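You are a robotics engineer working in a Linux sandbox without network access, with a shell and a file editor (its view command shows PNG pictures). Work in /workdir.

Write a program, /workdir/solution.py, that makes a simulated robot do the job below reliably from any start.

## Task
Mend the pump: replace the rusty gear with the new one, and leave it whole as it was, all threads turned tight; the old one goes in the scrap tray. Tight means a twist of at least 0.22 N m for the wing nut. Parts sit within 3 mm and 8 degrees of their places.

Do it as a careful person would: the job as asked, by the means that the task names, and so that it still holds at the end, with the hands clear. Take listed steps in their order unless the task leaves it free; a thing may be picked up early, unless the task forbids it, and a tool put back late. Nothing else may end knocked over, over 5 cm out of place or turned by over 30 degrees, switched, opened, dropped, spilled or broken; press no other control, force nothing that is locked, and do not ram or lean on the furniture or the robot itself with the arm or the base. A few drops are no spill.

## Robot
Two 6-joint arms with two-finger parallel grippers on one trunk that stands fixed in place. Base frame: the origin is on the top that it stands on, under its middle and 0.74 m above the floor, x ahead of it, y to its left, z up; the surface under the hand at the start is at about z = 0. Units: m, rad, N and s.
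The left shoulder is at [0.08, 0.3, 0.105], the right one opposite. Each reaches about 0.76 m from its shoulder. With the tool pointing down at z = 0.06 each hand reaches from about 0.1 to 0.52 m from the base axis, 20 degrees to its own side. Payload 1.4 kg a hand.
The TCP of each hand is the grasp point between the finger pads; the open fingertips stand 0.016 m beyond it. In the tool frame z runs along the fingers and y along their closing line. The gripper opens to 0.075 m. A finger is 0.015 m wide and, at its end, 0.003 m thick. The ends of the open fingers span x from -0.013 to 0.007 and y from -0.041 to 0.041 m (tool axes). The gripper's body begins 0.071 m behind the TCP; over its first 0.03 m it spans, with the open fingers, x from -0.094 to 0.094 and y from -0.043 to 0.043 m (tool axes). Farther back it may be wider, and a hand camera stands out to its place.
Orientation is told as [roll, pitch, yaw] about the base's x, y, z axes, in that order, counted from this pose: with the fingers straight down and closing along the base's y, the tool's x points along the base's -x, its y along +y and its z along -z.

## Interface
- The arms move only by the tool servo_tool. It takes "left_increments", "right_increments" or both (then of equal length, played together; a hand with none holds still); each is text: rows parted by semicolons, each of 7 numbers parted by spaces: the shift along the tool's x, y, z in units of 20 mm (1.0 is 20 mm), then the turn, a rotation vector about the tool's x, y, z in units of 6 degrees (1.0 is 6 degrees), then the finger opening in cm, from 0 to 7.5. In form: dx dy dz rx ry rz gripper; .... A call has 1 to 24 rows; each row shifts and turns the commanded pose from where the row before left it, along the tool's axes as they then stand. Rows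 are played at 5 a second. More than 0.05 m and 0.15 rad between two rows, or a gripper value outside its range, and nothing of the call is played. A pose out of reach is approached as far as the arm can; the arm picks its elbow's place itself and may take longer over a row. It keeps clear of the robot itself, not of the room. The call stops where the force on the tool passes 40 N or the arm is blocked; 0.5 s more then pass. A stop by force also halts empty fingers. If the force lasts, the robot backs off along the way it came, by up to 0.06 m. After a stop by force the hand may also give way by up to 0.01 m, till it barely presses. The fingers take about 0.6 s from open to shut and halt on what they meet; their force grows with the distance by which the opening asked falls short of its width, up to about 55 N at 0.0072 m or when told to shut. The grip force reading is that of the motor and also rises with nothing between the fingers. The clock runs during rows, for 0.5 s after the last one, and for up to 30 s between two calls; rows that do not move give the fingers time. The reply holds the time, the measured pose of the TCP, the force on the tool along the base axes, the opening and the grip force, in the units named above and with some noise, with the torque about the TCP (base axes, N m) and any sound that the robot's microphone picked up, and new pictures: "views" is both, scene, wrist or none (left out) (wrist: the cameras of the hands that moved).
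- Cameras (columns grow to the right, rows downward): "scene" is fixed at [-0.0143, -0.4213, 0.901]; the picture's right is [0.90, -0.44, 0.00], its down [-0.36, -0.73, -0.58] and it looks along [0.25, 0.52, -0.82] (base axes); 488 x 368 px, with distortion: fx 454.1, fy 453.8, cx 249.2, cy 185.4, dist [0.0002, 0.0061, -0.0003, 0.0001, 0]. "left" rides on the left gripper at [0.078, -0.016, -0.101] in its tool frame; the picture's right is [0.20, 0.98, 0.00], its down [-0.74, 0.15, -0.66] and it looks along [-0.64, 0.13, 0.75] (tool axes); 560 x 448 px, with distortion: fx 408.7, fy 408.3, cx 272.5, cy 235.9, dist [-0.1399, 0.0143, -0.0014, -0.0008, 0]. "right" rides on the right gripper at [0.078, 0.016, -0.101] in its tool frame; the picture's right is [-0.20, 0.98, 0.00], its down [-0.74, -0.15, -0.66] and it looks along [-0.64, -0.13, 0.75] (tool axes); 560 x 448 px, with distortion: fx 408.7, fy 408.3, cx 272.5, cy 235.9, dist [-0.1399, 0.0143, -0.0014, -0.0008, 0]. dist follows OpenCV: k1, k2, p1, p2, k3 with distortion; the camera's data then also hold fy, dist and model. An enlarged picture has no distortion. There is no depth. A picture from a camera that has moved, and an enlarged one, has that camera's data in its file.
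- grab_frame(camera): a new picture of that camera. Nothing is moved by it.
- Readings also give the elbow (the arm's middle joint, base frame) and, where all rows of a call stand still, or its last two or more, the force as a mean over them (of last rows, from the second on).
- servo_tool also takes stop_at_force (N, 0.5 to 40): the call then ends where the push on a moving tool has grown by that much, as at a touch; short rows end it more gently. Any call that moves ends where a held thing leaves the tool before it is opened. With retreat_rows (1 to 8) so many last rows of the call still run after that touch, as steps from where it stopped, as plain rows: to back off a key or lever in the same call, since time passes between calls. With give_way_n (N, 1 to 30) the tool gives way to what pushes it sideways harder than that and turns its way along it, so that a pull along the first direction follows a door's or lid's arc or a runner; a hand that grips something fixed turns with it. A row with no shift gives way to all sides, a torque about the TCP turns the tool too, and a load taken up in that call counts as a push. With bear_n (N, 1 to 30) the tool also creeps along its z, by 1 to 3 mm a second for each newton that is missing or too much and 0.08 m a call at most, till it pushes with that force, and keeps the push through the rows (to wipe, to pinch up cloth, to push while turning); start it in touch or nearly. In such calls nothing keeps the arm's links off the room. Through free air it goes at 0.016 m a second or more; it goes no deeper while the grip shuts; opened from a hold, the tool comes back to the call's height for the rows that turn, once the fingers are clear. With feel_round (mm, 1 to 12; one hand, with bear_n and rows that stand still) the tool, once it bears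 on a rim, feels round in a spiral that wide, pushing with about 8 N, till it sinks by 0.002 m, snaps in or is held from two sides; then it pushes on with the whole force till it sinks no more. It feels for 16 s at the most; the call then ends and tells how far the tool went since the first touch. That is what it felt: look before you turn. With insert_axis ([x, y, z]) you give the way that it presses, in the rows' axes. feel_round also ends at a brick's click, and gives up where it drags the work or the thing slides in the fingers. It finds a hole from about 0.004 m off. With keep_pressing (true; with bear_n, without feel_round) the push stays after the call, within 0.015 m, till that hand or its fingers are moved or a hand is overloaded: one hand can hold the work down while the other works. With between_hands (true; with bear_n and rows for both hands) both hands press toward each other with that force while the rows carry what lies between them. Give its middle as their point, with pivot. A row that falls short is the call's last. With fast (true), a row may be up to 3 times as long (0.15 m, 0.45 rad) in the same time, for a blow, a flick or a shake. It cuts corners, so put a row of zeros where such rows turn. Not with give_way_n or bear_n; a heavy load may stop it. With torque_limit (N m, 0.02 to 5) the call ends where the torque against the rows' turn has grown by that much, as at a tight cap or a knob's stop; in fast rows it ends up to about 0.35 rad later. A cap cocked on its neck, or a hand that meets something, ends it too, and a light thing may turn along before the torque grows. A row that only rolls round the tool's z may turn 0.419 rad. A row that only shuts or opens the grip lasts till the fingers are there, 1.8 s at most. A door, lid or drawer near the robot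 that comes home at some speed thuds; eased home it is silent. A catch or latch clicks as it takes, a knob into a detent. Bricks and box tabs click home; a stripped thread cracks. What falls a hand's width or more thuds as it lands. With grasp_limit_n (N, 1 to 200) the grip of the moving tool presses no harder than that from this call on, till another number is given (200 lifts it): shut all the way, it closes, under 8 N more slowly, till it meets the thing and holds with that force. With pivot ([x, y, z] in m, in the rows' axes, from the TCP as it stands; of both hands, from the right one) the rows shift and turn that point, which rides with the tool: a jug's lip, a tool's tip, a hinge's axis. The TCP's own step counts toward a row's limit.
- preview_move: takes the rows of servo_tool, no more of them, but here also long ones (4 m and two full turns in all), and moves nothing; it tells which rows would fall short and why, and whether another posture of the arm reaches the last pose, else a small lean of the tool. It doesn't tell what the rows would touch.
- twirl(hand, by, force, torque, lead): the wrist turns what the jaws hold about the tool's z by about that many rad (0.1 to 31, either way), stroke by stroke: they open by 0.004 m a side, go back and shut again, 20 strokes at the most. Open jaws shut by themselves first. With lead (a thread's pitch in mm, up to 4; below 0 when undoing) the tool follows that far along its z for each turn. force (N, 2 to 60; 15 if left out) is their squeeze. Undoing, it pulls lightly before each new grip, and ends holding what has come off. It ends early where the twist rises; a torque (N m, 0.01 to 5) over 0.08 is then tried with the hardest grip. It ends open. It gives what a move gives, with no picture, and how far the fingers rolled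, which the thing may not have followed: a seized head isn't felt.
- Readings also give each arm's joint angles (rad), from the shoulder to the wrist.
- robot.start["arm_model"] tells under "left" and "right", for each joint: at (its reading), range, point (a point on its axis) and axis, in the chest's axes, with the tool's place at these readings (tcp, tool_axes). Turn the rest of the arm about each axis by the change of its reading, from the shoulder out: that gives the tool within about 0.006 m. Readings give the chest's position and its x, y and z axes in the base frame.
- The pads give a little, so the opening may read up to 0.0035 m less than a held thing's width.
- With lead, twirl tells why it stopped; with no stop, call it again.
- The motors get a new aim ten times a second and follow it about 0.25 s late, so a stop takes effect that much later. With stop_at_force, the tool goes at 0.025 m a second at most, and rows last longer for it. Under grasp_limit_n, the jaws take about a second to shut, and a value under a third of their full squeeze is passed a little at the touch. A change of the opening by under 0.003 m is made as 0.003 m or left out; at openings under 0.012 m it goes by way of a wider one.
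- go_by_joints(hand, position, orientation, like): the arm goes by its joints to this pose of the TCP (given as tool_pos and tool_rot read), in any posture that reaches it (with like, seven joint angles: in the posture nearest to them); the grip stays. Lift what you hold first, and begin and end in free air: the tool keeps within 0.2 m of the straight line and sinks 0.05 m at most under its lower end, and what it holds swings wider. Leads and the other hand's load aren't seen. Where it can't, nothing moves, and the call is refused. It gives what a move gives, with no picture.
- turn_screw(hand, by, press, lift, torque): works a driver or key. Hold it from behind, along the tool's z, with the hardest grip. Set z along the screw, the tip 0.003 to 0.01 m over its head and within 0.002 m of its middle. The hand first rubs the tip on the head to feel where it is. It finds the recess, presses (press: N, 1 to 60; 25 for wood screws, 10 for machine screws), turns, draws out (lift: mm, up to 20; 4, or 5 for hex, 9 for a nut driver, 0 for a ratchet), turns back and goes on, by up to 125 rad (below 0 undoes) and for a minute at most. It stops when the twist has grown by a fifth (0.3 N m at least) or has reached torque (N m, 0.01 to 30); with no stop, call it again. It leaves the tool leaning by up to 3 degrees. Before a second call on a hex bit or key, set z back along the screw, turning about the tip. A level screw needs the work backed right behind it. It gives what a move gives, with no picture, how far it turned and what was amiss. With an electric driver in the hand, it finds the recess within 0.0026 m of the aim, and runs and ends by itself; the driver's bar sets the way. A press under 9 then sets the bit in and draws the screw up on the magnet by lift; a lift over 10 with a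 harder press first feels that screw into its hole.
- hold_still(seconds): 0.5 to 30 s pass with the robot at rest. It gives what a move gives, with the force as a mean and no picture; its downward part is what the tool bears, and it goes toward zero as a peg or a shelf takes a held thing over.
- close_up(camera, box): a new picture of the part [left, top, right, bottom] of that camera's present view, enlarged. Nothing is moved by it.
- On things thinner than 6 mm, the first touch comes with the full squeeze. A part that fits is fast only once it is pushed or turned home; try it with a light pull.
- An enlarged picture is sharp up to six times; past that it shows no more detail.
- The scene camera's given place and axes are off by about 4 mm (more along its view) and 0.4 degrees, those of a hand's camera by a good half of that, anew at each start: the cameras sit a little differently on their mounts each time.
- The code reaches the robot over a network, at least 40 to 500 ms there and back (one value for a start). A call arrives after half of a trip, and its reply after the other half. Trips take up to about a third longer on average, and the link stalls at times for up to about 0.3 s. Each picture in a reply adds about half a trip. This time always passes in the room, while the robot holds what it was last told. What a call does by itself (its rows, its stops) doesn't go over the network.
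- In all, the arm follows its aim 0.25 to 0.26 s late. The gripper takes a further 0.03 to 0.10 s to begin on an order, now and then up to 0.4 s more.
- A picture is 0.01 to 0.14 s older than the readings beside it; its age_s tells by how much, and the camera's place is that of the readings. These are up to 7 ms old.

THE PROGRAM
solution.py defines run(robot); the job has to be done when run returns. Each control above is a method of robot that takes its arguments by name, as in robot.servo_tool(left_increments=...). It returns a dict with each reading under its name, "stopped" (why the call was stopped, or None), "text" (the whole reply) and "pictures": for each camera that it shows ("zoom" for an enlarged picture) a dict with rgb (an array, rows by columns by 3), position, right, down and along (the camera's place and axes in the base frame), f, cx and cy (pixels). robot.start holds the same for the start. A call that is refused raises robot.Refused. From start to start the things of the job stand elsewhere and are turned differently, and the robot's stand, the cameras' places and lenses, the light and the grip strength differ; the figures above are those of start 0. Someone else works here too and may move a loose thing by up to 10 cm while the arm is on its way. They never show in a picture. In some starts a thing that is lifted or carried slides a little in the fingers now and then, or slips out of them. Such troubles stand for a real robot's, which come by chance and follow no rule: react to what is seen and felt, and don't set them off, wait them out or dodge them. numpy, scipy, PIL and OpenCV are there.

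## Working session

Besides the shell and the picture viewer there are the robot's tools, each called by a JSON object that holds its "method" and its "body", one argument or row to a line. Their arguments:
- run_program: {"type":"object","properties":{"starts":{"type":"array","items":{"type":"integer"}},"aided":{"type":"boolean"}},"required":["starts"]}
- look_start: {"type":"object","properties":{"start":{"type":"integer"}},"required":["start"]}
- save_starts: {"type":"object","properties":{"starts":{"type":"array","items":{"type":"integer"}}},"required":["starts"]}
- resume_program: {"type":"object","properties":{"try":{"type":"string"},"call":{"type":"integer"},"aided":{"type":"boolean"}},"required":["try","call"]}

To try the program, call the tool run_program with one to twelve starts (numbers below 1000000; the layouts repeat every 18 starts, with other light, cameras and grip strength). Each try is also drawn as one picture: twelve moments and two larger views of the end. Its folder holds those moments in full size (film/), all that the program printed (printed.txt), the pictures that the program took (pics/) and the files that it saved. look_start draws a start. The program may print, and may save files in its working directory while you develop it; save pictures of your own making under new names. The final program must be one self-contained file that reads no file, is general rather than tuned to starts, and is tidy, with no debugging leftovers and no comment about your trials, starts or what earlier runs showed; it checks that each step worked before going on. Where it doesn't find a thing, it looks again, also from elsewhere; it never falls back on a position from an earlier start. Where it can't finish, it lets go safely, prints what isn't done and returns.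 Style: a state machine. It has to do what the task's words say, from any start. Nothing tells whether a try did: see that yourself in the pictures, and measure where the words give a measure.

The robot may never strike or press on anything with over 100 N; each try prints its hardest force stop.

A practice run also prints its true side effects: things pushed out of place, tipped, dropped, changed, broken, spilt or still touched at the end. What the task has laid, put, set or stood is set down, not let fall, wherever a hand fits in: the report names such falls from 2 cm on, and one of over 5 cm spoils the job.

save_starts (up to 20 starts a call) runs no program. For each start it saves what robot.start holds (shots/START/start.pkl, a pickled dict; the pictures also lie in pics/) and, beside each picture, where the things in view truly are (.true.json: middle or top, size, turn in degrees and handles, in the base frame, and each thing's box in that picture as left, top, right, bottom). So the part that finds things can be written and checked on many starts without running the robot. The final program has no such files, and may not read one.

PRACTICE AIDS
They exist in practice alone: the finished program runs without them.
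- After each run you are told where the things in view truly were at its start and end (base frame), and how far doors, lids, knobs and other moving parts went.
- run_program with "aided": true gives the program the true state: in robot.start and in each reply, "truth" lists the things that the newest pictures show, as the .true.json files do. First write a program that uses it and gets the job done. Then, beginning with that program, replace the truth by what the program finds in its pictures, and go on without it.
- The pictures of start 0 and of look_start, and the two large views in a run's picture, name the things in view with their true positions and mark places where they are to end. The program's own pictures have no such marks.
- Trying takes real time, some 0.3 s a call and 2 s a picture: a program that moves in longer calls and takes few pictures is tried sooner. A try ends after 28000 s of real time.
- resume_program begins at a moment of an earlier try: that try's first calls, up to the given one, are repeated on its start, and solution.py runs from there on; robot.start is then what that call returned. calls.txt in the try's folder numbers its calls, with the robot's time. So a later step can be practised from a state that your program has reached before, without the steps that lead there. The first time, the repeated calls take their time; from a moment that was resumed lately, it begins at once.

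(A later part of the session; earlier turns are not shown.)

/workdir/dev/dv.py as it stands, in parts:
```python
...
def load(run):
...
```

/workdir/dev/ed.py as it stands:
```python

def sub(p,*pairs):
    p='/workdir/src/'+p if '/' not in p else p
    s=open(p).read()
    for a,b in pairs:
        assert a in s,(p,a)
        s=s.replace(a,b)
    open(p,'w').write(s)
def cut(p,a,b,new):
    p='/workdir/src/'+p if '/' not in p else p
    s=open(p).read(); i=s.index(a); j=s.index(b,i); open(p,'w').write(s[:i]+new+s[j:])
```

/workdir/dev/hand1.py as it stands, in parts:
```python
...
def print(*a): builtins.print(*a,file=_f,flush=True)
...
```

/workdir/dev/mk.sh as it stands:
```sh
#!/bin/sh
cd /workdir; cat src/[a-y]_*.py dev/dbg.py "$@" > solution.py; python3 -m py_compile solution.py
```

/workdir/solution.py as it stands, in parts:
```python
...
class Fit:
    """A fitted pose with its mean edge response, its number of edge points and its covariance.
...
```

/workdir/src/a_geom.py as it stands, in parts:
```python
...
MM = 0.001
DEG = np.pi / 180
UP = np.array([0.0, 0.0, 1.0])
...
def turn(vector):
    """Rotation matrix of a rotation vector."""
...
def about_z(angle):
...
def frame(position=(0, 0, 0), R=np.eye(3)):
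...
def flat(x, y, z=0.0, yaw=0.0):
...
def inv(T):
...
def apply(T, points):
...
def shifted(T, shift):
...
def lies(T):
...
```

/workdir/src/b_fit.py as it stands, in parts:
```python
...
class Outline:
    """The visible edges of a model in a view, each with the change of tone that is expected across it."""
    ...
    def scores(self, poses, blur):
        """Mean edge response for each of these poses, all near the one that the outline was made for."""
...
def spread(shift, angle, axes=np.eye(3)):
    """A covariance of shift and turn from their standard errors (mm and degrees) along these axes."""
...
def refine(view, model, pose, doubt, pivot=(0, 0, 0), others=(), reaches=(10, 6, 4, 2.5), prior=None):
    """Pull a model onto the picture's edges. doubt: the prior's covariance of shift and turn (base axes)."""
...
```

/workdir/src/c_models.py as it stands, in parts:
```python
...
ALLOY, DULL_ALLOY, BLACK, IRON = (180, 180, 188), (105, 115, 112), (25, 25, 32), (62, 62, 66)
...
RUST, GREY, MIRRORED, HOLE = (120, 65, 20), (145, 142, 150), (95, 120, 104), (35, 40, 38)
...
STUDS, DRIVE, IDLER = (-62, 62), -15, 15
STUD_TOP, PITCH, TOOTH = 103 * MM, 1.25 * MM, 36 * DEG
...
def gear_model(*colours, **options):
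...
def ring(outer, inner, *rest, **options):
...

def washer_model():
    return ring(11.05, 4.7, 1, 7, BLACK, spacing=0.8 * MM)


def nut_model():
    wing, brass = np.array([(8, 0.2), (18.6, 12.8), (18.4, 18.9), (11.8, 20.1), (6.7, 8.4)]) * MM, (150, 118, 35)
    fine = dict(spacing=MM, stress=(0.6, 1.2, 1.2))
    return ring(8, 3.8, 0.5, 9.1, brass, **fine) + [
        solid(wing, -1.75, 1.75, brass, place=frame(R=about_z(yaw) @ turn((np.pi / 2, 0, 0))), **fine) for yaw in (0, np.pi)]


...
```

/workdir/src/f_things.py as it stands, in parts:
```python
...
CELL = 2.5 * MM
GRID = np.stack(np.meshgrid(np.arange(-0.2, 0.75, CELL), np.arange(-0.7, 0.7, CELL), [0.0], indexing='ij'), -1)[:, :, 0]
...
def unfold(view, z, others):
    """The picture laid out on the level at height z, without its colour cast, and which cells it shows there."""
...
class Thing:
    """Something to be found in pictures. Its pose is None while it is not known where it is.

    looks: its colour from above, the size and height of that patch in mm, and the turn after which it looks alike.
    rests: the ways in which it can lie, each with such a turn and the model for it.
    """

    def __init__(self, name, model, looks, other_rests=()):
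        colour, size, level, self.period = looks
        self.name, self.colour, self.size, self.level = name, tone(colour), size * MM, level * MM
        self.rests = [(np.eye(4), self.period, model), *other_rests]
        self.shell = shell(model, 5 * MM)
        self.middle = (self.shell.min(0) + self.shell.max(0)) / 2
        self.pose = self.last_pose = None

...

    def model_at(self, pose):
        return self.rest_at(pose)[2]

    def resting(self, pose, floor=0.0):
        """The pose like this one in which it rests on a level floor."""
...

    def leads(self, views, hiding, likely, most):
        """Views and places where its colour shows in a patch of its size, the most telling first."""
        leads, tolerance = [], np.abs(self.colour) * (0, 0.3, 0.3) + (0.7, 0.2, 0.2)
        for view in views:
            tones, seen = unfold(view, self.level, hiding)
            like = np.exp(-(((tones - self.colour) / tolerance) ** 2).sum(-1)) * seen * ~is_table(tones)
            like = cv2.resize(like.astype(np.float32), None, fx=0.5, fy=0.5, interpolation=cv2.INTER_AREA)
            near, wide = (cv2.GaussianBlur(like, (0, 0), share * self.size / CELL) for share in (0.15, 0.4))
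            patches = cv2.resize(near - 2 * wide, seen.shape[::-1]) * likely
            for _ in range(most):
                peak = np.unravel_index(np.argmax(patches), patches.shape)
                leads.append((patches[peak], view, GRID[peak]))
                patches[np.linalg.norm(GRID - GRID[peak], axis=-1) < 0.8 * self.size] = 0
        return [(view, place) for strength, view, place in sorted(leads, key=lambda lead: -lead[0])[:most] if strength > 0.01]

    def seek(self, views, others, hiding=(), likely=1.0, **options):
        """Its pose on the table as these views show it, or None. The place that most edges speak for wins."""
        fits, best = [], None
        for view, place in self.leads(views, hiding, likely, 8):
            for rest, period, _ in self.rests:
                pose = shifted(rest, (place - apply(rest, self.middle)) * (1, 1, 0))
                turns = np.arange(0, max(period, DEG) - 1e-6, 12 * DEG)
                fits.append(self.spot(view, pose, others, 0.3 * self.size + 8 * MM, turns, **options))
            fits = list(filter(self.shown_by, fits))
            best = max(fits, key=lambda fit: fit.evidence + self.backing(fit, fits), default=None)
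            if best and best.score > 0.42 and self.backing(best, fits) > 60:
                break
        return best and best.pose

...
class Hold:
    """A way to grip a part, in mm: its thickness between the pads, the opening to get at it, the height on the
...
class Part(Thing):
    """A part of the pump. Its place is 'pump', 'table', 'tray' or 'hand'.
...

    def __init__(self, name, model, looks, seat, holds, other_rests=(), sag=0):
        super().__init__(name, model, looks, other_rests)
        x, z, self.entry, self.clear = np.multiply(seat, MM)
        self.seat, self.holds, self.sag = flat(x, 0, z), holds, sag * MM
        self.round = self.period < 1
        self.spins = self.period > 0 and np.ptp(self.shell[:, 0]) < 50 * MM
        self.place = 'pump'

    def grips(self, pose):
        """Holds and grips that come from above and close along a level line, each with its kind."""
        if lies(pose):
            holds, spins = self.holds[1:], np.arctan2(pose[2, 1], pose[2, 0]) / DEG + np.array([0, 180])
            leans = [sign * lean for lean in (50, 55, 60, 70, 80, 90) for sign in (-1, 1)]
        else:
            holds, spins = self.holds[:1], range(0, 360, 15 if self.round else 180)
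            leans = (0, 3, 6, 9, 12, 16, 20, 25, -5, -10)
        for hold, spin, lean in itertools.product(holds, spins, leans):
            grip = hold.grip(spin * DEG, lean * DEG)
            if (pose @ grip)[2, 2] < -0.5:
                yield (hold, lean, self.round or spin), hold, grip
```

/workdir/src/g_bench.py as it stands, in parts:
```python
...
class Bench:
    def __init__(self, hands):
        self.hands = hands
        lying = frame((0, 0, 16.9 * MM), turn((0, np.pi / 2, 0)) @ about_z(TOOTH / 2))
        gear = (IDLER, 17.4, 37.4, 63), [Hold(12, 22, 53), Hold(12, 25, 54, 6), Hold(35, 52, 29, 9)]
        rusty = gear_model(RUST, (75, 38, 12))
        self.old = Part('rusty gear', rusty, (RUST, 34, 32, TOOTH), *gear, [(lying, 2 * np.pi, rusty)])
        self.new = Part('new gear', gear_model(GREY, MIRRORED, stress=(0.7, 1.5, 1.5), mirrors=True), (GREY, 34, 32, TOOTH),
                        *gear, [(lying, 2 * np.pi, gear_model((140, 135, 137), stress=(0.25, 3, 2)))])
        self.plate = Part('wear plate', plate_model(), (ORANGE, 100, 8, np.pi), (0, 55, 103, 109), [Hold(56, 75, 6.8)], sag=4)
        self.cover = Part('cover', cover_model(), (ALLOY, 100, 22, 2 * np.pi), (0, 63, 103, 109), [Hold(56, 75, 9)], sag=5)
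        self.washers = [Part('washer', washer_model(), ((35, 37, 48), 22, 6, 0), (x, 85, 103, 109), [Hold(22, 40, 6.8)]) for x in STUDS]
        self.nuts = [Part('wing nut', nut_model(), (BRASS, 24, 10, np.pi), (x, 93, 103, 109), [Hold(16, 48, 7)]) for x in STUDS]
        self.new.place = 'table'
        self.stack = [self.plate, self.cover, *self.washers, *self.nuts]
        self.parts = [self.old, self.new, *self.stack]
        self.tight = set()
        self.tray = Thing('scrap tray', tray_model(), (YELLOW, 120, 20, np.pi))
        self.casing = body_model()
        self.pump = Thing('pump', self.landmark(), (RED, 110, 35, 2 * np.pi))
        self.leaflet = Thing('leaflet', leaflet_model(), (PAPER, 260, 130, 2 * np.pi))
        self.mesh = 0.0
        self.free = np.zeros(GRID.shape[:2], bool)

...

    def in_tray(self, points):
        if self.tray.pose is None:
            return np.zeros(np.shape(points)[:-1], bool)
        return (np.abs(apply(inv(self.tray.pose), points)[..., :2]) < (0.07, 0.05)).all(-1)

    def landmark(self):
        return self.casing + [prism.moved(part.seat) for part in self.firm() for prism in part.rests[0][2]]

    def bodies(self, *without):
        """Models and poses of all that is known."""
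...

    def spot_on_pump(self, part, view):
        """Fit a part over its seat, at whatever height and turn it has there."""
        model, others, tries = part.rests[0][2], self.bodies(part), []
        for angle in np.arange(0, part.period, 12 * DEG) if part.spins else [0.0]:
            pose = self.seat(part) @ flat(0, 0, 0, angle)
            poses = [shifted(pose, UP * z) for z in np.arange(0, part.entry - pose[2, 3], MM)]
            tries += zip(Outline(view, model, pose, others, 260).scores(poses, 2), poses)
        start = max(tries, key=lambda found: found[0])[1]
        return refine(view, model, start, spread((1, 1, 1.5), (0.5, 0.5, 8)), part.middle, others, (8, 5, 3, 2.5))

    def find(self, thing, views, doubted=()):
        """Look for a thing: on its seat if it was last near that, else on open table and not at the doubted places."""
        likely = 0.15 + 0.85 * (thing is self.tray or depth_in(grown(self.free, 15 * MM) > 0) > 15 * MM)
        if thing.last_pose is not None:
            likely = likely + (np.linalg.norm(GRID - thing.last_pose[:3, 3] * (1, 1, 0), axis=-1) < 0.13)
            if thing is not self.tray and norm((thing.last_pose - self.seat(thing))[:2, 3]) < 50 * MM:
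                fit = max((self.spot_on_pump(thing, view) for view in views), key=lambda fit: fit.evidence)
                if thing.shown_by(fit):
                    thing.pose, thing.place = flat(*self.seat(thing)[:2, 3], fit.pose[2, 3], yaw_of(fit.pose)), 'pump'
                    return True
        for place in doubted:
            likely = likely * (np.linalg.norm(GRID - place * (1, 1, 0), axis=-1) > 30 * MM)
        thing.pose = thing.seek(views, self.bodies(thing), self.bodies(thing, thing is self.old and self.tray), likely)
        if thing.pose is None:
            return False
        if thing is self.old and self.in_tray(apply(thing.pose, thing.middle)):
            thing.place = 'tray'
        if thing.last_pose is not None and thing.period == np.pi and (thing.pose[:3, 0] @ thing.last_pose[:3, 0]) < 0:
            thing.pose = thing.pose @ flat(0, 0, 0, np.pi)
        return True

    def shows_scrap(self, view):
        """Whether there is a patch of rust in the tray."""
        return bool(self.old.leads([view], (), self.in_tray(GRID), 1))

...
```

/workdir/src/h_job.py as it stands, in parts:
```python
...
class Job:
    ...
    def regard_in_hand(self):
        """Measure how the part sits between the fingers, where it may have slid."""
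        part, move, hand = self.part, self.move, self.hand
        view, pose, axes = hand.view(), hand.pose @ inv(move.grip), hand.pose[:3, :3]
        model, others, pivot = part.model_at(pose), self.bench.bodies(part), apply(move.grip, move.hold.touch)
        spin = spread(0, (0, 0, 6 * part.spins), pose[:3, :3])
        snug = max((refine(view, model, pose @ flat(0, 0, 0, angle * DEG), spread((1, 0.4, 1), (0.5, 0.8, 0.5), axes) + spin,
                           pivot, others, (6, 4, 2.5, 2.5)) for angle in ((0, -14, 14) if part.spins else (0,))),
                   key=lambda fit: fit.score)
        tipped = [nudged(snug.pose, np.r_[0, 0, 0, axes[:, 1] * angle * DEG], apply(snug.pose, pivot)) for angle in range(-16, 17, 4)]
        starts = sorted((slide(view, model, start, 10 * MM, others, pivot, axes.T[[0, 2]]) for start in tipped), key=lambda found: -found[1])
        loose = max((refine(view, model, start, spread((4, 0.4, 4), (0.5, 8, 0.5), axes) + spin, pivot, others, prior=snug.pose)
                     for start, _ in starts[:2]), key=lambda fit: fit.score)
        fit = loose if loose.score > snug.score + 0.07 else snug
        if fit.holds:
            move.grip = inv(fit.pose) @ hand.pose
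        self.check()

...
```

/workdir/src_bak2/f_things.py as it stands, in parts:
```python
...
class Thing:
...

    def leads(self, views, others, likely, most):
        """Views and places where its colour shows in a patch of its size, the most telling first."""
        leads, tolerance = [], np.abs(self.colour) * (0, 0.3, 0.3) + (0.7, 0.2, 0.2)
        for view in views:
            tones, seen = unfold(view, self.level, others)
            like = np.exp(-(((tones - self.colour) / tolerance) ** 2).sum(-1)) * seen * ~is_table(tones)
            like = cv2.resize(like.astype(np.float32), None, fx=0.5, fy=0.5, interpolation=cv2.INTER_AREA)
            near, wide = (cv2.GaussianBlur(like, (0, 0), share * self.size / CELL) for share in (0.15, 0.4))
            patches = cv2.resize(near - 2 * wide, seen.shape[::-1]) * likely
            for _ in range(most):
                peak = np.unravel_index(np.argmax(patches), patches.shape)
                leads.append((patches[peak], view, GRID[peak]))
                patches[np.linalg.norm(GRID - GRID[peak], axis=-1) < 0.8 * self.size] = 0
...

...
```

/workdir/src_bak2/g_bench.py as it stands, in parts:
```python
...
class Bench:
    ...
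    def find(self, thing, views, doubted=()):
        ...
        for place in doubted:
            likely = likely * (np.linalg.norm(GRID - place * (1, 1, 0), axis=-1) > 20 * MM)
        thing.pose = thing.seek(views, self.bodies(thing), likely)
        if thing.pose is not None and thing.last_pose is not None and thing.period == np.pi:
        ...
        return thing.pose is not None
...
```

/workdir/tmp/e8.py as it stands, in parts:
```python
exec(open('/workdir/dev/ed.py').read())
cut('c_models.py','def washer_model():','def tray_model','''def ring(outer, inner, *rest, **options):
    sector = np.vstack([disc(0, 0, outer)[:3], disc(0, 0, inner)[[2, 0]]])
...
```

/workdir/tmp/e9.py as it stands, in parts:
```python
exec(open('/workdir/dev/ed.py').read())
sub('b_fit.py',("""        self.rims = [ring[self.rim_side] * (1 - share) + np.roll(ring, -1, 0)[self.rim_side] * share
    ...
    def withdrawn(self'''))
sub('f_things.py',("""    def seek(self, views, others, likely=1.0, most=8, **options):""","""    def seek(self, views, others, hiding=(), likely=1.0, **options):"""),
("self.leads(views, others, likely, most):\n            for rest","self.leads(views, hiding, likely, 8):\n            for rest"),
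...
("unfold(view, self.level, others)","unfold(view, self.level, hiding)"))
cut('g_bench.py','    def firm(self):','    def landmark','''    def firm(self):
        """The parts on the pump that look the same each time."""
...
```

```bash
cd /workdir && cat > tmp/e10.py <<'EOF'
exec(open('/workdir/dev/ed.py').read())
cut('c_models.py','def washer_model():','def nut_model','''def washer_model(*colours, **options):
    return ring(11.05, 4.7, 1, 7, *colours, spacing=0.8 * MM, **options)


''')
sub('f_things.py',("        self.rests = [(np.eye(4), self.period, model), *other_rests]","        self.model, self.rests = model, list(rests) or [(np.eye(4), self.period, model)]"),
("def __init__(self, name, model, looks, other_rests=()):","def __init__(self, name, model, looks, rests=()):"),
("rests: the ways in which it can lie, each with such a turn and the model for it.","rests: the ways in which it can lie on the table, each with such a turn and the model for it."),
("holds, other_rests=(), sag=0):\n        super().__init__(name, model, looks, other_rests)","holds, rests=(), sag=0):\n        super().__init__(name, model, looks, rests)"),
("    def grips(self, pose):","""    def model_at(self, pose):
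        return super().model_at(pose) if self.place == 'table' or lies(pose) else self.model

    def grips(self, pose):"""))
cut('g_bench.py',"        lying = frame(","        self.plate =","""        upright, lying = np.eye(4), frame((0, 0, 16.9 * MM), turn((0, np.pi / 2, 0)) @ about_z(TOOTH / 2))
        gear = (IDLER, 17.4, 37.4, 63), [Hold(12, 22, 53), Hold(12, 25, 54, 6), Hold(35, 52, 29, 9)]
        rusty, bright = gear_model(RUST, (75, 38, 12)), gear_model(GREY, MIRRORED, stress=(0.7, 1.5, 1.5), mirrors=True)
        self.old = Part('rusty gear', rusty, (RUST, 34, 32, TOOTH), *gear, [(upright, TOOTH, rusty), (lying, 2 * np.pi, rusty)])
        self.new = Part('new gear', bright, (GREY, 34, 32, TOOTH), *gear,
                        [(upright, TOOTH, bright), (lying, 2 * np.pi, gear_model((140, 135, 137), stress=(0.25, 3, 2)))])
""")
cut('g_bench.py',"        self.washers =","        self.nuts =","""        glossy = [(upright, 0, washer_model((45, 42, 58), (25, 25, 30), stress=(0.7, 1.9, 1.5)))]
        self.washers = [Part('washer', washer_model(BLACK), ((35, 37, 48), 22, 6, 0), (x, 85, 103, 109), [Hold(22, 40, 6.8)], glossy)
                        for x in STUDS]
""")
sub('g_bench.py',('part.rests[0][2]','part.model'))
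cut('g_bench.py',"    def spot_on_pump","    def find(self",'''    def spot_on_pump(self, part, view):
        """Fit a part over its seat, at whatever height and turn it has there."""
        others, seat, tries = [(model, shifted(pose, -UP * 2 * MM)) for model, pose in self.bodies(part)], self.seat(part), []
        turns = np.arange(0, part.period, 12 * DEG) if part.spins else [0.0]
        for angle, height in itertools.product(turns, np.arange(0, part.entry - seat[2, 3], 7 * MM)):
            poses = [seat @ flat(0, 0, height + z * MM, angle) for z in range(-3, 4)]
            tries += zip(Outline(view, part.model, poses[3], others, 260).scores(poses, 2), poses)
        starts = [pose for _, pose in sorted(tries, key=lambda found: -found[0])[:2]] + [part.pose] * (part.place == 'pump')
        return max((refine(view, part.model, start, spread((0.7, 0.7, 2), (0.5, 0.5, 8)), part.middle, others, (8, 5, 3, 2.5))
                    for start in starts), key=lambda fit: fit.evidence)

''')
sub('g_bench.py',("""        for place in doubted:
            likely""","""        if thing is self.old and any(map(self.shows_scrap, views)):
            thing.pose, thing.place = shifted(self.tray.pose, UP * 4 * MM), 'tray'
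            return True
        for place in doubted:
            likely"""),
("thing.seek(views, self.bodies(thing), self.bodies(thing, thing is self.old and self.tray), likely)","thing.seek(views, self.bodies(thing), likely)"),
("""        if thing is self.old and self.in_tray(apply(thing.pose, thing.middle)):
            thing.place = 'tray'
""",""),
("""        return bool(self.old.leads([view], (), self.in_tray(GRID), 1))""","""        if self.tray.pose is None:
            return False
        tones, seen = unfold(view, 30 * MM, self.bodies(self.tray, self.old))
        inside = (np.abs(apply(inv(self.tray.pose), GRID)[..., :2]) < (0.07, 0.05)).all(-1)
        return (seen & inside & (np.abs(tones - self.old.colour) < (0.9, 0.1, 0.3)).all(-1)).sum() * CELL ** 2 > (18 * MM) ** 2"""))
cut('g_bench.py',"    def in_tray","    def landmark","")
sub('f_things.py',("def seek(self, views, others, hiding=(), likely=1.0, **options):","def seek(self, views, others, likely=1.0, **options):"),("self.leads(views, hiding, likely, 8)","self.leads(views, others, likely, 8)"),
("def leads(self, views, hiding, likely, most):","def leads(self, views, others, likely, most):"),("unfold(view, self.level, hiding)","unfold(view, self.level, others)"))
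EOF
python3 tmp/e10.py; (python3 tmp/op.py 0 & python3 tmp/op.py 1; wait); cat > tmp/ops.py <<'EOF'
import pickle,numpy as np
np.set_printoptions(precision=2,suppress=True,linewidth=200)
A=[pickle.load(open('/workdir/tmp/ih%d.pkl'%i,'rb')) for i in (0,1)]
for n in sorted({*A[0],*A[1]}):
    r=np.array(A[0].get(n,[])+A[1].get(n,[])); print(n,len(r),*np.percentile(r,[0,50,100],axis=0).T)
EOF
python3 tmp/ops.py
```

```text
54 tray while held True
54 tray while held True
54 tray 0.49252117725190336 True
58 tray while held True
58 tray 0.5475395923677987 True
66 tray while held True
66 tray 0.5236799238486078 True
67 tray while held True
67 tray 0.46057456841556943 True
71 tray while held True
71 tray 0.5053266560498902 True
cover absent 7 [0.07 0.14 0.2 ] [225. 253. 315.] [0. 0. 0.] [0. 0. 0.]
cover on 17 [0.4  0.62 0.69] [242. 252. 269.] [-0.35 -0.16  0.13] [0.07 0.48 0.62]
cover table far 13 [0.66 0.71 0.75] [264. 290. 316.] [-2.12  0.07  1.58] [0.09 0.57 2.27]
cover table take 3 [0.6  0.64 0.68] [298. 304. 319.] [-2.36 -0.33  0.25] [0.85 1.2  1.99]
new for old 7 [0.13 0.18 0.33] [127. 205. 223.] [0. 0. 0.] [0. 0. 0.]
new gear on 3 [0.52 0.57 0.6 ] [173. 209. 209.] [-0.09 -0.01  0.9 ] [0.06 0.23 0.49]
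new gear table far 12 [0.31 0.39 0.43] [155.  232.5 257. ] [-0.38  0.37  0.61] [0.37 1.08 3.36]
new gear table take 5 [0.34 0.35 0.43] [162. 181. 186.] [-0.8   0.36  0.65] [0.2  0.73 2.98]
plate absent 7 [0.16 0.38 0.42] [194. 207. 337.] [0. 0. 0.] [0. 0. 0.]
rusty gear on 14 [0.4  0.47 0.53] [114.  206.5 247. ] [-0.39 -0.2   0.24] [0.02 0.12 0.35]
washer absent 7 [-0.03 -0.    0.01] [34. 44. 74.] [0. 0. 0.] [0. 0. 0.]
washer on 34 [0.56 0.72 0.78] [112. 128. 134.] [-0.83  0.39  1.13] [0.02 0.19 0.84]
washer table far 28 [0.02 0.47 0.5 ] [190. 208. 232.] [-1.92 -0.42  0.87] [0.15 0.8  8.75]
washer table take 6 [0.37 0.42 0.49] [185.  198.5 202. ] [-2.18 -0.1   0.46] [0.05 1.32 3.58]
wear plate on 17 [0.46 0.52 0.57] [270. 285. 300.] [-0.13 -0.02  0.19] [0.08 0.33 0.74]
wear plate table far 13 [0.59 0.61 0.64] [324. 356. 375.] [-1.09  0.14  4.42] [0.31 0.79 2.25]
wear plate table take 3 [0.57 0.58 0.6 ] [356. 366. 373.] [-1.51 -1.44  2.8 ] [0.69 1.12 1.37]
wing nut absent 14 [0.01 0.03 0.11] [129.  134.5 168. ] [0. 0. 0.] [0. 0. 0.]
wing nut on 72 [0.51 0.65 0.7 ] [121. 144. 163.] [-0.96  0.02  1.01] [0.02 0.17 0.76]
wing nut table far 26 [0.49 0.69 0.72] [122. 143. 194.] [-1.16  0.16  1.15] [0.11 1.07 7.96]
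wing nut table take 6 [0.59 0.63 0.68] [107. 131. 142.] [-0.82  0.52  1.13] [0.34 1.   3.07]
```

```bash
cd /workdir && cat > tmp/e11.py <<'EOF'
exec(open('/workdir/dev/ed.py').read())
cut('g_bench.py',"        return max((refine(view, part.model, start","    def find(self",'''        fits = [refine(view, part.model, start, spread((0.7, 0.7, 2), (0.5, 0.5, 8)), part.middle, others, (8, 5, 3, 2.5))
                for start in starts]
        return max((fit for fit in fits if (fit.pose - seat)[2, 3] > -2 * MM), key=lambda fit: fit.evidence,
                   default=Fit(seat, 0.0, 0, np.eye(6)))

''')
EOF
python3 tmp/e11.py; (python3 tmp/op.py 0 & python3 tmp/op.py 1; wait) >/dev/null; python3 tmp/ops.py | grep "absent\| on \|for"; ./dev/mk.sh; python3 -m pyflakes solution.py 2>/dev/null | head
```

```text
cover absent 7 [0.   0.07 0.2 ] [  0. 250. 315.] [0. 0. 0.] [0. 0. 0.]
cover on 17 [0.4  0.62 0.69] [242. 252. 269.] [-0.35 -0.16  0.13] [0.07 0.48 0.62]
new for old 7 [0.13 0.18 0.33] [127. 205. 223.] [0. 0. 0.] [0. 0. 0.]
new gear on 3 [0.52 0.57 0.6 ] [173. 209. 209.] [-0.09 -0.01  0.9 ] [0.06 0.23 0.49]
plate absent 7 [0.   0.   0.03] [  0.   0. 406.] [0. 0. 0.] [0. 0. 0.]
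rusty gear on 14 [0.4  0.47 0.53] [114.  206.5 247. ] [-0.39 -0.2   0.24] [0.02 0.12 0.35]
washer absent 7 [-0.04  0.    0.  ] [  0.  44. 102.] [0. 0. 0.] [0. 0. 0.]
washer on 34 [0.56 0.72 0.78] [112. 128. 134.] [-0.83  0.39  1.13] [0.02 0.19 0.84]
wear plate on 17 [0.46 0.52 0.57] [270. 285. 300.] [-0.13 -0.02  0.19] [0.08 0.33 0.74]
wing nut absent 14 [0.01 0.03 0.11] [129.  134.5 168. ] [0. 0. 0.] [0. 0. 0.]
wing nut on 72 [0.51 0.65 0.7 ] [121. 144. 163.] [-0.96  0.02  1.01] [0.02 0.17 0.76]
```

{"method": "run_program", "body": {
  "starts": [72,73,74,75,77,78,79,80,81,83,85,87],
  "aided": true
}}

```text
start 72: the program ran to its end; ended at 1170 s after 495 calls; force stops 0; side effects: none; picture: runs/016_start72/film.png
truly, at the start (base frame, m): drive gear middle [0.24, 0.135, 0.058], turned -90.0 degrees; new gear middle [0.066, -0.141, 0.033], turned -76.0 degrees; wear plate middle [0.24, 0.12, 0.059], turned -90.0 degrees; pump cover middle [0.24, 0.12, 0.077], turned -90.0 degrees; thick washer middle [0.24, 0.182, 0.089], turned -90.0 degrees; thick washer middle [0.24, 0.058, 0.089], turned -90.0 degrees; wing nut middle [0.24, 0.182, 0.104], turned -90.0 degrees; wing nut middle [0.24, 0.058, 0.104], turned -90.0 degrees; pump leaflet middle [0.447, 0.208, 0.133], turned -81.0 degrees; scrap tray middle [0.377, -0.161, 0.018], turned -117.0 degrees; gear block middle [0.16, -0.145, 0.013], turned -90.0 degrees; wiper roll middle [0.54, 0.62, 0.095], turned -90.0 degrees
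truly, at the end (base frame, m): drive gear middle [0.24, 0.135, 0.058], turned -90.0 degrees; wear plate middle [0.24, 0.12, 0.059], turned -90.0 degrees; pump cover middle [0.24, 0.12, 0.077], turned -90.0 degrees; thick washer middle [0.241, 0.182, 0.089], turned 71.0 degrees; thick washer middle [0.239, 0.058, 0.089], turned -85.0 degrees; wing nut middle [0.24, 0.182, 0.104], turned 26.0 degrees; wing nut middle [0.24, 0.058, 0.104], turned 9.0 degrees; rusty gear middle [0.383, -0.157, 0.037], turned -140.0 degrees; scrap top [0.377, -0.16, 0.004], turned -117.0 degrees; gear block middle [0.16, -0.145, 0.013], turned -90.0 degrees; pump leaflet middle [0.447, 0.208, 0.133], turned -81.0 degrees; scrap tray middle [0.377, -0.16, 0.018], turned -117.0 degrees; wiper roll middle [0.54, 0.62, 0.095], turned -90.0 degrees
The pump is mended, and the rusty gear is in the scrap tray.

start 73: the program ran to its end; ended at 739 s after 288 calls; force stops 0; side effects: none; picture: runs/016_start73/film.png
truly, at the start (base frame, m): drive gear middle [0.34, 0.135, 0.058], turned -90.0 degrees; new gear middle [0.252, 0.019, 0.033], turned 174.0 degrees; wear plate middle [0.34, 0.12, 0.059], turned -90.0 degrees; pump cover middle [0.34, 0.12, 0.077], turned -90.0 degrees; thick washer middle [0.34, 0.182, 0.089], turned -90.0 degrees; thick washer middle [0.34, 0.058, 0.089], turned -90.0 degrees; wing nut middle [0.34, 0.182, 0.104], turned -90.0 degrees; wing nut middle [0.34, 0.058, 0.104], turned -90.0 degrees; scrap top [0.41, -0.156, 0.004], turned -93.0 degrees; scrap tray middle [0.41, -0.156, 0.018], turned -93.0 degrees; gear block middle [0.26, -0.145, 0.013], turned -90.0 degrees; pump leaflet middle [0.64, 0.008, 0.133], turned -88.0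 degrees; wiper roll middle [0.64, 0.62, 0.095], turned -90.0 degrees
truly, at the end (base frame, m): drive gear middle [0.34, 0.135, 0.058], turned -90.0 degrees; wear plate middle [0.34, 0.12, 0.059], turned -90.0 degrees; pump cover middle [0.34, 0.12, 0.077], turned -90.0 degrees; thick washer middle [0.306, 0.284, 0.004], turned -65.0 degrees; thick washer middle [0.227, 0.143, 0.004], turned -65.0 degrees; wing nut middle [0.242, 0.085, 0.01], turned -103.0 degrees; rusty gear middle [0.409, -0.156, 0.037], turned -141.0 degrees; scrap top [0.41, -0.156, 0.004], turned -93.0 degrees; gear block middle [0.26, -0.145, 0.013], turned -90.0 degrees; scrap tray middle [0.41, -0.156, 0.018], turned -93.0 degrees
washer: the hand does not see the pump
washer: no hand can move it
washer: no hand can move it
washer: no hand can move it
washer: no hand can move it
washer: no hand can move it
washer: no hand can move it
washer: no hand can move it
washer: no hand can move it
washer: no hand can move it
Not done: washer to the pump, washer to the pump, wing nut to the pump, wing nut to the pump

start 74: the program ran to its end; ended at 1367 s after 586 calls; force stops 0; side effects: none; picture: runs/016_start74/film.png
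truly, at the start (base frame, m): drive gear middle [0.34, 0.235, 0.058], turned -90.0 degrees; new gear middle [0.305, -0.041, 0.017], turned 69.0 degrees; wear plate middle [0.34, 0.22, 0.059], turned -90.0 degrees; pump cover middle [0.34, 0.22, 0.077], turned -90.0 degrees; thick washer middle [0.34, 0.282, 0.089], turned -90.0 degrees; wing nut middle [0.34, 0.282, 0.104], turned -90.0 degrees; wing nut middle [0.34, 0.158, 0.104], turned -90.0 degrees; scrap top [0.393, -0.015, 0.004], turned -77.0 degrees; pump leaflet middle [0.594, 0.219, 0.133], turned -85.0 degrees; scrap tray middle [0.393, -0.015, 0.018], turned -77.0 degrees; gear block middle [0.224, -0.052, 0.013], turned -101.0 degrees
truly, at the end (base frame, m): drive gear middle [0.34, 0.235, 0.058], turned -90.0 degrees; wear plate middle [0.34, 0.22, 0.059], turned -90.0 degrees; pump cover middle [0.34, 0.22, 0.077], turned -90.0 degrees; thick washer middle [0.341, 0.282, 0.089], turned -95.0 degrees; thick washer middle [0.34, 0.158, 0.089], turned -89.0 degrees; wing nut middle [0.34, 0.282, 0.104], turned 53.0 degrees; wing nut middle [0.34, 0.158, 0.104], turned 27.0 degrees; rusty gear middle [0.385, 0.004, 0.037], turned -25.0 degrees; scrap top [0.393, -0.015, 0.004], turned -77.0 degrees; gear block middle [0.224, -0.052, 0.013], turned -101.0 degrees; pump leaflet middle [0.594, 0.219, 0.133], turned -85.0 degrees; scrap tray middle [0.393, -0.015, 0.018], turned -77.0 degrees
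new gear: it is not seen between the fingers
new gear: the new gear is not where it was
new gear: it is not seen between the fingers
The pump is mended, and the rusty gear is in the scrap tray.

start 75: the program ran to its end; ended at 1114 s after 482 calls; force stops 0; side effects: none; picture: runs/016_start75/film.png
truly, at the start (base frame, m): drive gear middle [0.34, 0.135, 0.058], turned -90.0 degrees; new gear middle [0.186, 0.187, 0.033], turned 130.0 degrees; wear plate middle [0.34, 0.12, 0.059], turned -90.0 degrees; pump cover middle [0.34, 0.12, 0.077], turned -90.0 degrees; thick washer middle [0.34, 0.182, 0.089], turned -90.0 degrees; thick washer middle [0.34, 0.058, 0.089], turned -90.0 degrees; wing nut middle [0.34, 0.182, 0.104], turned -90.0 degrees; wing nut middle [0.34, 0.058, 0.104], turned -90.0 degrees; scrap top [0.421, -0.149, 0.004], turned -63.0 degrees; pump leaflet middle [0.552, 0.201, 0.133], turned -100.0 degrees; scrap tray middle [0.421, -0.149, 0.018], turned -63.0 degrees; gear block middle [0.26, -0.145, 0.013], turned -90.0 degrees; wiper roll middle [0.64, 0.62, 0.095], turned -90.0 degrees
truly, at the end (base frame, m): drive gear middle [0.34, 0.135, 0.058], turned -90.0 degrees; wear plate middle [0.34, 0.12, 0.059], turned -90.0 degrees; pump cover middle [0.34, 0.12, 0.077], turned -90.0 degrees; thick washer middle [0.34, 0.182, 0.089], turned -80.0 degrees; thick washer middle [0.34, 0.058, 0.089], turned -87.0 degrees; wing nut middle [0.34, 0.182, 0.104], turned 36.0 degrees; wing nut middle [0.34, 0.058, 0.104], turned 16.0 degrees; rusty gear middle [0.425, -0.145, 0.037], turned -139.0 degrees; scrap top [0.421, -0.149, 0.004], turned -63.0 degrees; gear block middle [0.26, -0.145, 0.013],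 turned -90.0 degrees; scrap tray middle [0.421, -0.149, 0.018], turned -63.0 degrees; pump leaflet middle [0.552, 0.201, 0.133], turned -100.0 degrees
The pump is mended, and the rusty gear is in the scrap tray.

start 77: the program ran to its end; ended at 645 s after 235 calls; force stops 0; side effects: none; picture: runs/016_start77/film.png
truly, at the start (base frame, m): drive gear middle [0.29, 0.085, 0.058], turned -90.0 degrees; new gear middle [0.172, 0.055, 0.033], turned 0.0 degrees; wear plate middle [0.29, 0.07, 0.059], turned -90.0 degrees; pump cover middle [0.29, 0.07, 0.077], turned -90.0 degrees; thick washer middle [0.29, 0.132, 0.089], turned -90.0 degrees; thick washer middle [0.29, 0.008, 0.089], turned -90.0 degrees; wing nut middle [0.29, 0.132, 0.104], turned -90.0 degrees; wing nut middle [0.29, 0.008, 0.104], turned -90.0 degrees; pump leaflet middle [0.509, 0.182, 0.133], turned -86.0 degrees; scrap tray middle [0.364, -0.15, 0.018], turned -100.0 degrees; gear block middle [0.21, -0.195, 0.013], turned -90.0 degrees; wiper roll middle [0.59, 0.57, 0.095], turned -90.0 degrees
truly, at the end (base frame, m): drive gear middle [0.29, 0.085, 0.058], turned -90.0 degrees; new gear middle [0.29, 0.054, 0.05], turned -36.0 degrees; wear plate middle [0.289, 0.411, 0.004], turned 28.0 degrees; pump cover middle [0.285, 0.293, 0.014], turned 0.0 degrees; thick washer middle [0.204, -0.068, 0.004], turned -116.0 degrees; wing nut middle [0.287, 0.214, 0.01], turned -2.0 degrees; wing nut middle [0.185, -0.001, 0.01], turned -86.0 degrees; gear block middle [0.21, -0.195, 0.013], turned -90.0 degrees; scrap tray middle [0.364, -0.15, 0.018], turned -100.0 degrees; pump leaflet middle [0.509, 0.182, 0.133], turned -86.0 degrees; wiper roll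 middle [0.59, 0.57, 0.095], turned -90.0 degrees
wear plate: no hand can move it
wear plate: no hand can move it
wear plate: no hand can move it
wear plate: no hand can move it
wear plate: no hand can move it
wear plate: no hand can move it
wear plate: no hand can move it
wear plate: no hand can move it
wear plate: no hand can move it
Not done: wear plate to the pump, cover to the pump, washer to the pump, washer to the pump, wing nut to the pump, wing nut to the pump

start 78: the program ran to its end; ended at 723 s after 274 calls; force stops 0; side effects: none; picture: runs/016_start78/film.png
truly, at the start (base frame, m): drive gear middle [0.34, 0.085, 0.058], turned -90.0 degrees; new gear middle [0.435, 0.035, 0.033], turned -17.0 degrees; wear plate middle [0.34, 0.07, 0.059], turned -90.0 degrees; pump cover middle [0.34, 0.07, 0.077], turned -90.0 degrees; thick washer middle [0.34, 0.132, 0.089], turned -90.0 degrees; thick washer middle [0.34, 0.008, 0.089], turned -90.0 degrees; wing nut middle [0.34, 0.132, 0.104], turned -90.0 degrees; wing nut middle [0.34, 0.008, 0.104], turned -90.0 degrees; scrap top [0.414, -0.174, 0.004], turned -95.0 degrees; scrap tray middle [0.414, -0.174, 0.018], turned -95.0 degrees; gear block middle [0.26, -0.195, 0.013], turned -90.0 degrees; pump leaflet middle [0.601, 0.131, 0.133], turned -86.0 degrees; wiper roll middle [0.64, 0.57, 0.095], turned -90.0 degrees
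truly, at the end (base frame, m): drive gear middle [0.34, 0.085, 0.058], turned -90.0 degrees; new gear middle [0.34, 0.055, 0.05], turned -72.0 degrees; wear plate middle [0.261, 0.175, 0.009], turned -83.0 degrees; pump cover middle [0.202, 0.106, 0.014], turned -89.0 degrees; thick washer middle [0.319, 0.226, 0.004], turned 83.0 degrees; thick washer middle [0.202, -0.059, 0.004], turned -180.0 degrees; wing nut middle [0.342, 0.222, 0.01], turned -35.0 degrees; wing nut middle [0.244, -0.019, 0.01], turned 75.0 degrees; rusty gear middle [0.416, -0.178, 0.037], turned -143.0 degrees; scrap top [0.414, -0.174, 0.004], turned -95.0 degrees; gear block middle [0.26, -0.195, 0.013], turned -90.0 degrees; scrap tray middle [0.414, -0.174, 0.018], turned -95.0 degrees
wear plate: it slipped out of the fingers
wear plate: it slipped out of the fingers
wear plate: no hand can move it
wear plate: no hand can move it
wear plate: no hand can move it
wear plate: no hand can move it
wear plate: no hand can move it
wear plate: no hand can move it
wear plate: no hand can move it
Not done: wear plate to the pump, cover to the pump, washer to the pump, washer to the pump, wing nut to the pump, wing nut to the pump

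start 79: the program ran to its end; ended at 807 s after 327 calls; force stops 0; side effects: none; picture: runs/016_start79/film.png
truly, at the start (base frame, m): drive gear middle [0.34, 0.135, 0.058], turned -90.0 degrees; new gear middle [0.163, 0.101, 0.033], turned -170.0 degrees; wear plate middle [0.34, 0.12, 0.059], turned -90.0 degrees; pump cover middle [0.34, 0.12, 0.077], turned -90.0 degrees; thick washer middle [0.34, 0.182, 0.089], turned -90.0 degrees; thick washer middle [0.34, 0.058, 0.089], turned -90.0 degrees; wing nut middle [0.34, 0.182, 0.104], turned -90.0 degrees; wing nut middle [0.34, 0.058, 0.104], turned -90.0 degrees; scrap top [0.458, -0.167, 0.004], turned -67.0 degrees; scrap tray middle [0.458, -0.167, 0.018], turned -67.0 degrees; pump leaflet middle [0.54, 0.162, 0.133], turned -87.0 degrees; gear block middle [0.26, -0.145, 0.013], turned -90.0 degrees; wiper roll middle [0.64, 0.62, 0.095], turned -90.0 degrees
truly, at the end (base frame, m): drive gear middle [0.34, 0.135, 0.058], turned -90.0 degrees; wear plate middle [0.34, 0.12, 0.059], turned -90.0 degrees; pump cover middle [0.34, 0.12, 0.077], turned -90.0 degrees; thick washer middle [0.339, 0.182, 0.089], turned 173.0 degrees; thick washer middle [0.34, 0.058, 0.089], turned -74.0 degrees; wing nut middle [0.329, 0.249, 0.01], turned 35.0 degrees; wing nut middle [0.237, 0.055, 0.01], turned -106.0 degrees; rusty gear middle [0.456, -0.168, 0.037], turned -143.0 degrees; scrap top [0.46, -0.166, 0.004], turned -67.0 degrees; gear block middle [0.26, -0.145, 0.013], turned -90.0 degrees; scrap tray middle [0.46, -0.166, 0.018], turned -67.0 degrees; pump leaflet middle [0.54, 0.162, 0.133], turned -87.0 degrees
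wing nut: it slipped out of the fingers
wing nut: it slipped out of the fingers
wing nut: no hand can move it
wing nut: no hand can move it
wing nut: no hand can move it
wing nut: no hand can move it
wing nut: no hand can move it
wing nut: no hand can move it
wing nut: no hand can move it
Not done: wing nut to the pump, wing nut to the pump

start 80: the program ran to its end; ended at 1294 s after 526 calls; force stops 0; side effects: none; picture: runs/016_start80/film.png
truly, at the start (base frame, m): new gear middle [0.22, 0.186, 0.033], turned -95.0 degrees; wear plate middle [0.34, 0.12, 0.059], turned -90.0 degrees; pump cover middle [0.34, 0.12, 0.077], turned -90.0 degrees; wing nut middle [0.34, 0.182, 0.104], turned -90.0 degrees; wing nut middle [0.34, 0.058, 0.104], turned -90.0 degrees; scrap top [0.453, -0.137, 0.004], turned -56.0 degrees; pump leaflet middle [0.58, 0.214, 0.133], turned -84.0 degrees; scrap tray middle [0.453, -0.137, 0.018], turned -56.0 degrees; gear block middle [0.26, -0.145, 0.013], turned -90.0 degrees; wiper roll middle [0.64, 0.62, 0.095], turned -90.0 degrees
truly, at the end (base frame, m): drive gear middle [0.34, 0.135, 0.058], turned -90.0 degrees; wear plate middle [0.34, 0.12, 0.059], turned -90.0 degrees; pump cover middle [0.34, 0.12, 0.077], turned -90.0 degrees; thick washer middle [0.34, 0.059, 0.089], turned -92.0 degrees; wing nut middle [0.34, 0.182, 0.104], turned 32.0 degrees; wing nut middle [0.34, 0.058, 0.104], turned 8.0 degrees; rusty gear middle [0.454, -0.136, 0.037], turned -139.0 degrees; scrap top [0.453, -0.137, 0.004], turned -56.0 degrees; gear block middle [0.26, -0.145, 0.013], turned -90.0 degrees; scrap tray middle [0.453, -0.137, 0.018], turned -56.0 degrees; pump leaflet middle [0.58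, 0.214, 0.133], turned -84.0 degrees
new gear: it slipped out of the fingers
wear plate: it slipped out of the fingers
The pump is mended, and the rusty gear is in the scrap tray.

start 81: the program ran to its end; ended at 1122 s after 461 calls; force stops 0; side effects: none; picture: runs/016_start81/film.png
truly, at the start (base frame, m): drive gear middle [0.24, 0.135, 0.058], turned -90.0 degrees; new gear middle [0.348, 0.054, 0.033], turned 14.0 degrees; wear plate middle [0.24, 0.12, 0.059], turned -90.0 degrees; pump cover middle [0.24, 0.12, 0.077], turned -90.0 degrees; thick washer middle [0.24, 0.182, 0.089], turned -90.0 degrees; thick washer middle [0.24, 0.058, 0.089], turned -90.0 degrees; wing nut middle [0.24, 0.182, 0.104], turned -90.0 degrees; wing nut middle [0.24, 0.058, 0.104], turned -90.0 degrees; pump leaflet middle [0.499, 0.2, 0.133], turned -86.0 degrees; scrap tray middle [0.295, -0.116, 0.018], turned -78.0 degrees; gear block middle [0.16, -0.145, 0.013], turned -90.0 degrees; wiper roll middle [0.54, 0.62, 0.095], turned -90.0 degrees
truly, at the end (base frame, m): drive gear middle [0.24, 0.135, 0.058], turned -90.0 degrees; wear plate middle [0.24, 0.12, 0.059], turned -90.0 degrees; pump cover middle [0.24, 0.12, 0.077], turned -90.0 degrees; thick washer middle [0.24, 0.182, 0.089], turned -97.0 degrees; thick washer middle [0.24, 0.059, 0.089], turned -96.0 degrees; wing nut middle [0.24, 0.182, 0.104], turned 6.0 degrees; wing nut middle [0.24, 0.058, 0.104], turned 1.0 degrees; rusty gear middle [0.287, -0.094, 0.037], turned -42.0 degrees; scrap top [0.295, -0.116, 0.004], turned -78.0 degrees; gear block middle [0.16, -0.145, 0.013], turned -90.0 degrees; scrap tray middle [0.295, -0.116, 0.018], turned -78.0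 degrees; pump leaflet middle [0.499, 0.2, 0.133], turned -86.0 degrees; wiper roll middle [0.54, 0.62, 0.095], turned -90.0 degrees
The pump is mended, and the rusty gear is in the scrap tray.

start 83: the program ran to its end; ended at 1164 s after 490 calls; force stops 0; side effects: none; picture: runs/016_start83/film.png
truly, at the start (base frame, m): drive gear middle [0.34, 0.085, 0.058], turned -90.0 degrees; new gear middle [0.202, -0.006, 0.033], turned 131.0 degrees; wear plate middle [0.34, 0.07, 0.059], turned -90.0 degrees; pump cover middle [0.34, 0.07, 0.077], turned -90.0 degrees; thick washer middle [0.34, 0.132, 0.089], turned -90.0 degrees; thick washer middle [0.34, 0.008, 0.089], turned -90.0 degrees; wing nut middle [0.34, 0.132, 0.104], turned -90.0 degrees; wing nut middle [0.34, 0.008, 0.104], turned -90.0 degrees; scrap top [0.379, -0.235, 0.004], turned -100.0 degrees; scrap tray middle [0.379, -0.235, 0.018], turned -100.0 degrees; gear block middle [0.26, -0.195, 0.013], turned -90.0 degrees; pump leaflet middle [0.568, -0.015, 0.133], turned -90.0 degrees; wiper roll middle [0.64, 0.57, 0.095], turned -90.0 degrees
truly, at the end (base frame, m): drive gear middle [0.34, 0.085, 0.058], turned -90.0 degrees; wear plate middle [0.34, 0.07, 0.059], turned -90.0 degrees; pump cover middle [0.34, 0.07, 0.077], turned -90.0 degrees; thick washer middle [0.34, 0.131, 0.089], turned -39.0 degrees; thick washer middle [0.339, 0.008, 0.089], turned 13.0 degrees; wing nut middle [0.34, 0.132, 0.104], turned 26.0 degrees; wing nut middle [0.34, 0.008, 0.104], turned -171.0 degrees; rusty gear middle [0.381, -0.235, 0.037], turned -151.0 degrees; scrap top [0.379, -0.235, 0.004], turned -100.0 degrees; gear block middle [0.26, -0.195, 0.013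], turned -90.0 degrees; scrap tray middle [0.379, -0.235, 0.018], turned -100.0 degrees
The pump is mended, and the rusty gear is in the scrap tray.

start 85: the program ran to its end; ended at 733 s after 286 calls; force stops 1, the hardest at 42 N; side effects: none; picture: runs/016_start85/film.png
truly, at the start (base frame, m): drive gear middle [0.336, 0.067, 0.058], turned -135.0 degrees; new gear middle [0.429, 0.023, 0.033], turned -29.0 degrees; wear plate middle [0.325, 0.057, 0.059], turned -135.0 degrees; pump cover middle [0.325, 0.057, 0.077], turned -135.0 degrees; thick washer middle [0.369, 0.1, 0.089], turned -135.0 degrees; thick washer middle [0.281, 0.013, 0.089], turned -135.0 degrees; wing nut middle [0.369, 0.1, 0.104], turned -135.0 degrees; wing nut middle [0.281, 0.013, 0.104], turned -135.0 degrees; scrap top [0.256, -0.12, 0.004], turned -4.0 degrees; scrap tray middle [0.256, -0.12, 0.018], turned -4.0 degrees; pump leaflet middle [0.534, -0.145, 0.133], turned -135.0 degrees; gear block middle [0.081, -0.074, 0.013], turned -135.0 degrees
truly, at the end (base frame, m): drive gear middle [0.336, 0.067, 0.058], turned -135.0 degrees; wear plate middle [0.325, 0.056, 0.059], turned -135.0 degrees; pump cover middle [0.325, 0.056, 0.077], turned -135.0 degrees; thick washer middle [0.303, 0.177, 0.004], turned -2.0 degrees; thick washer middle [0.205, 0.079, 0.004], turned -173.0 degrees; wing nut middle [0.365, 0.196, 0.01], turned -38.0 degrees; wing nut middle [0.184, 0.014, 0.01], turned -131.0 degrees; rusty gear middle [0.252, -0.117, 0.037], turned -48.0 degrees; scrap top [0.256, -0.12, 0.004], turned -4.0 degrees; scrap tray middle [0.256, -0.12, 0.018], turned -4.0 degrees; gear block middle [0.081, -0.074, 0.013],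 turned -135.0 degrees; pump leaflet middle [0.534, -0.145, 0.133], turned -135.0 degrees
rusty gear: stopped in row 7 (left hand): the force on the tool passed its limit at 42 N (the readings are from after the stop); the commanded pose is now the measured one
washer: no hand can move it
washer: no hand can move it
washer: no hand can move it
washer: no hand can move it
washer: no hand can move it
washer: no hand can move it
washer: no hand can move it
washer: no hand can move it
washer: no hand can move it
Not done: washer to the pump, washer to the pump, wing nut to the pump, wing nut to the pump

start 87: the program ran to its end; ended at 799 s after 300 calls; force stops 0; side effects: none; picture: runs/016_start87/film.png
truly, at the start (base frame, m): new gear middle [0.093, 0.064, 0.033], turned 132.0 degrees; wear plate middle [0.34, 0.12, 0.059], turned -90.0 degrees; pump cover middle [0.34, 0.12, 0.077], turned -90.0 degrees; thick washer middle [0.34, 0.182, 0.089], turned -90.0 degrees; thick washer middle [0.34, 0.058, 0.089], turned -90.0 degrees; wing nut middle [0.34, 0.182, 0.104], turned -90.0 degrees; wing nut middle [0.34, 0.058, 0.104], turned -90.0 degrees; scrap top [0.441, -0.138, 0.004], turned -111.0 degrees; pump leaflet middle [0.558, 0.209, 0.133], turned -103.0 degrees; scrap tray middle [0.441, -0.138, 0.018], turned -111.0 degrees; gear block middle [0.26, -0.145, 0.013], turned -90.0 degrees; wiper roll middle [0.64, 0.62, 0.095], turned -90.0 degrees
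truly, at the end (base frame, m): drive gear middle [0.34, 0.135, 0.058], turned -89.0 degrees; wear plate middle [0.34, 0.12, 0.059], turned -90.0 degrees; pump cover middle [0.34, 0.12, 0.077], turned -90.0 degrees; thick washer middle [0.331, 0.214, 0.014], turned -98.0 degrees; thick washer middle [0.247, 0.089, 0.004], turned -172.0 degrees; wing nut middle [0.345, 0.269, 0.01], turned -27.0 degrees; rusty gear middle [0.445, -0.137, 0.037], turned -140.0 degrees; scrap top [0.441, -0.137, 0.004], turned -111.0 degrees; gear block middle [0.26, -0.145, 0.013], turned -90.0 degrees; scrap tray middle [0.441, -0.137, 0.018], turned -111.0 degrees; pump leaflet middle [0.558, 0.209, 0.133], turned -103.0 degrees
new gear: it slipped out of the fingers
wear plate: it slipped out of the fingers
washer: it slipped out of the fingers
washer: no hand can move it
washer: no hand can move it
washer: no hand can move it
washer: no hand can move it
washer: no hand can move it
washer: no hand can move it
washer: no hand can move it
washer: no hand can move it
Not done: washer to the pump, washer to the pump, wing nut to the pump, wing nut to the pump
```

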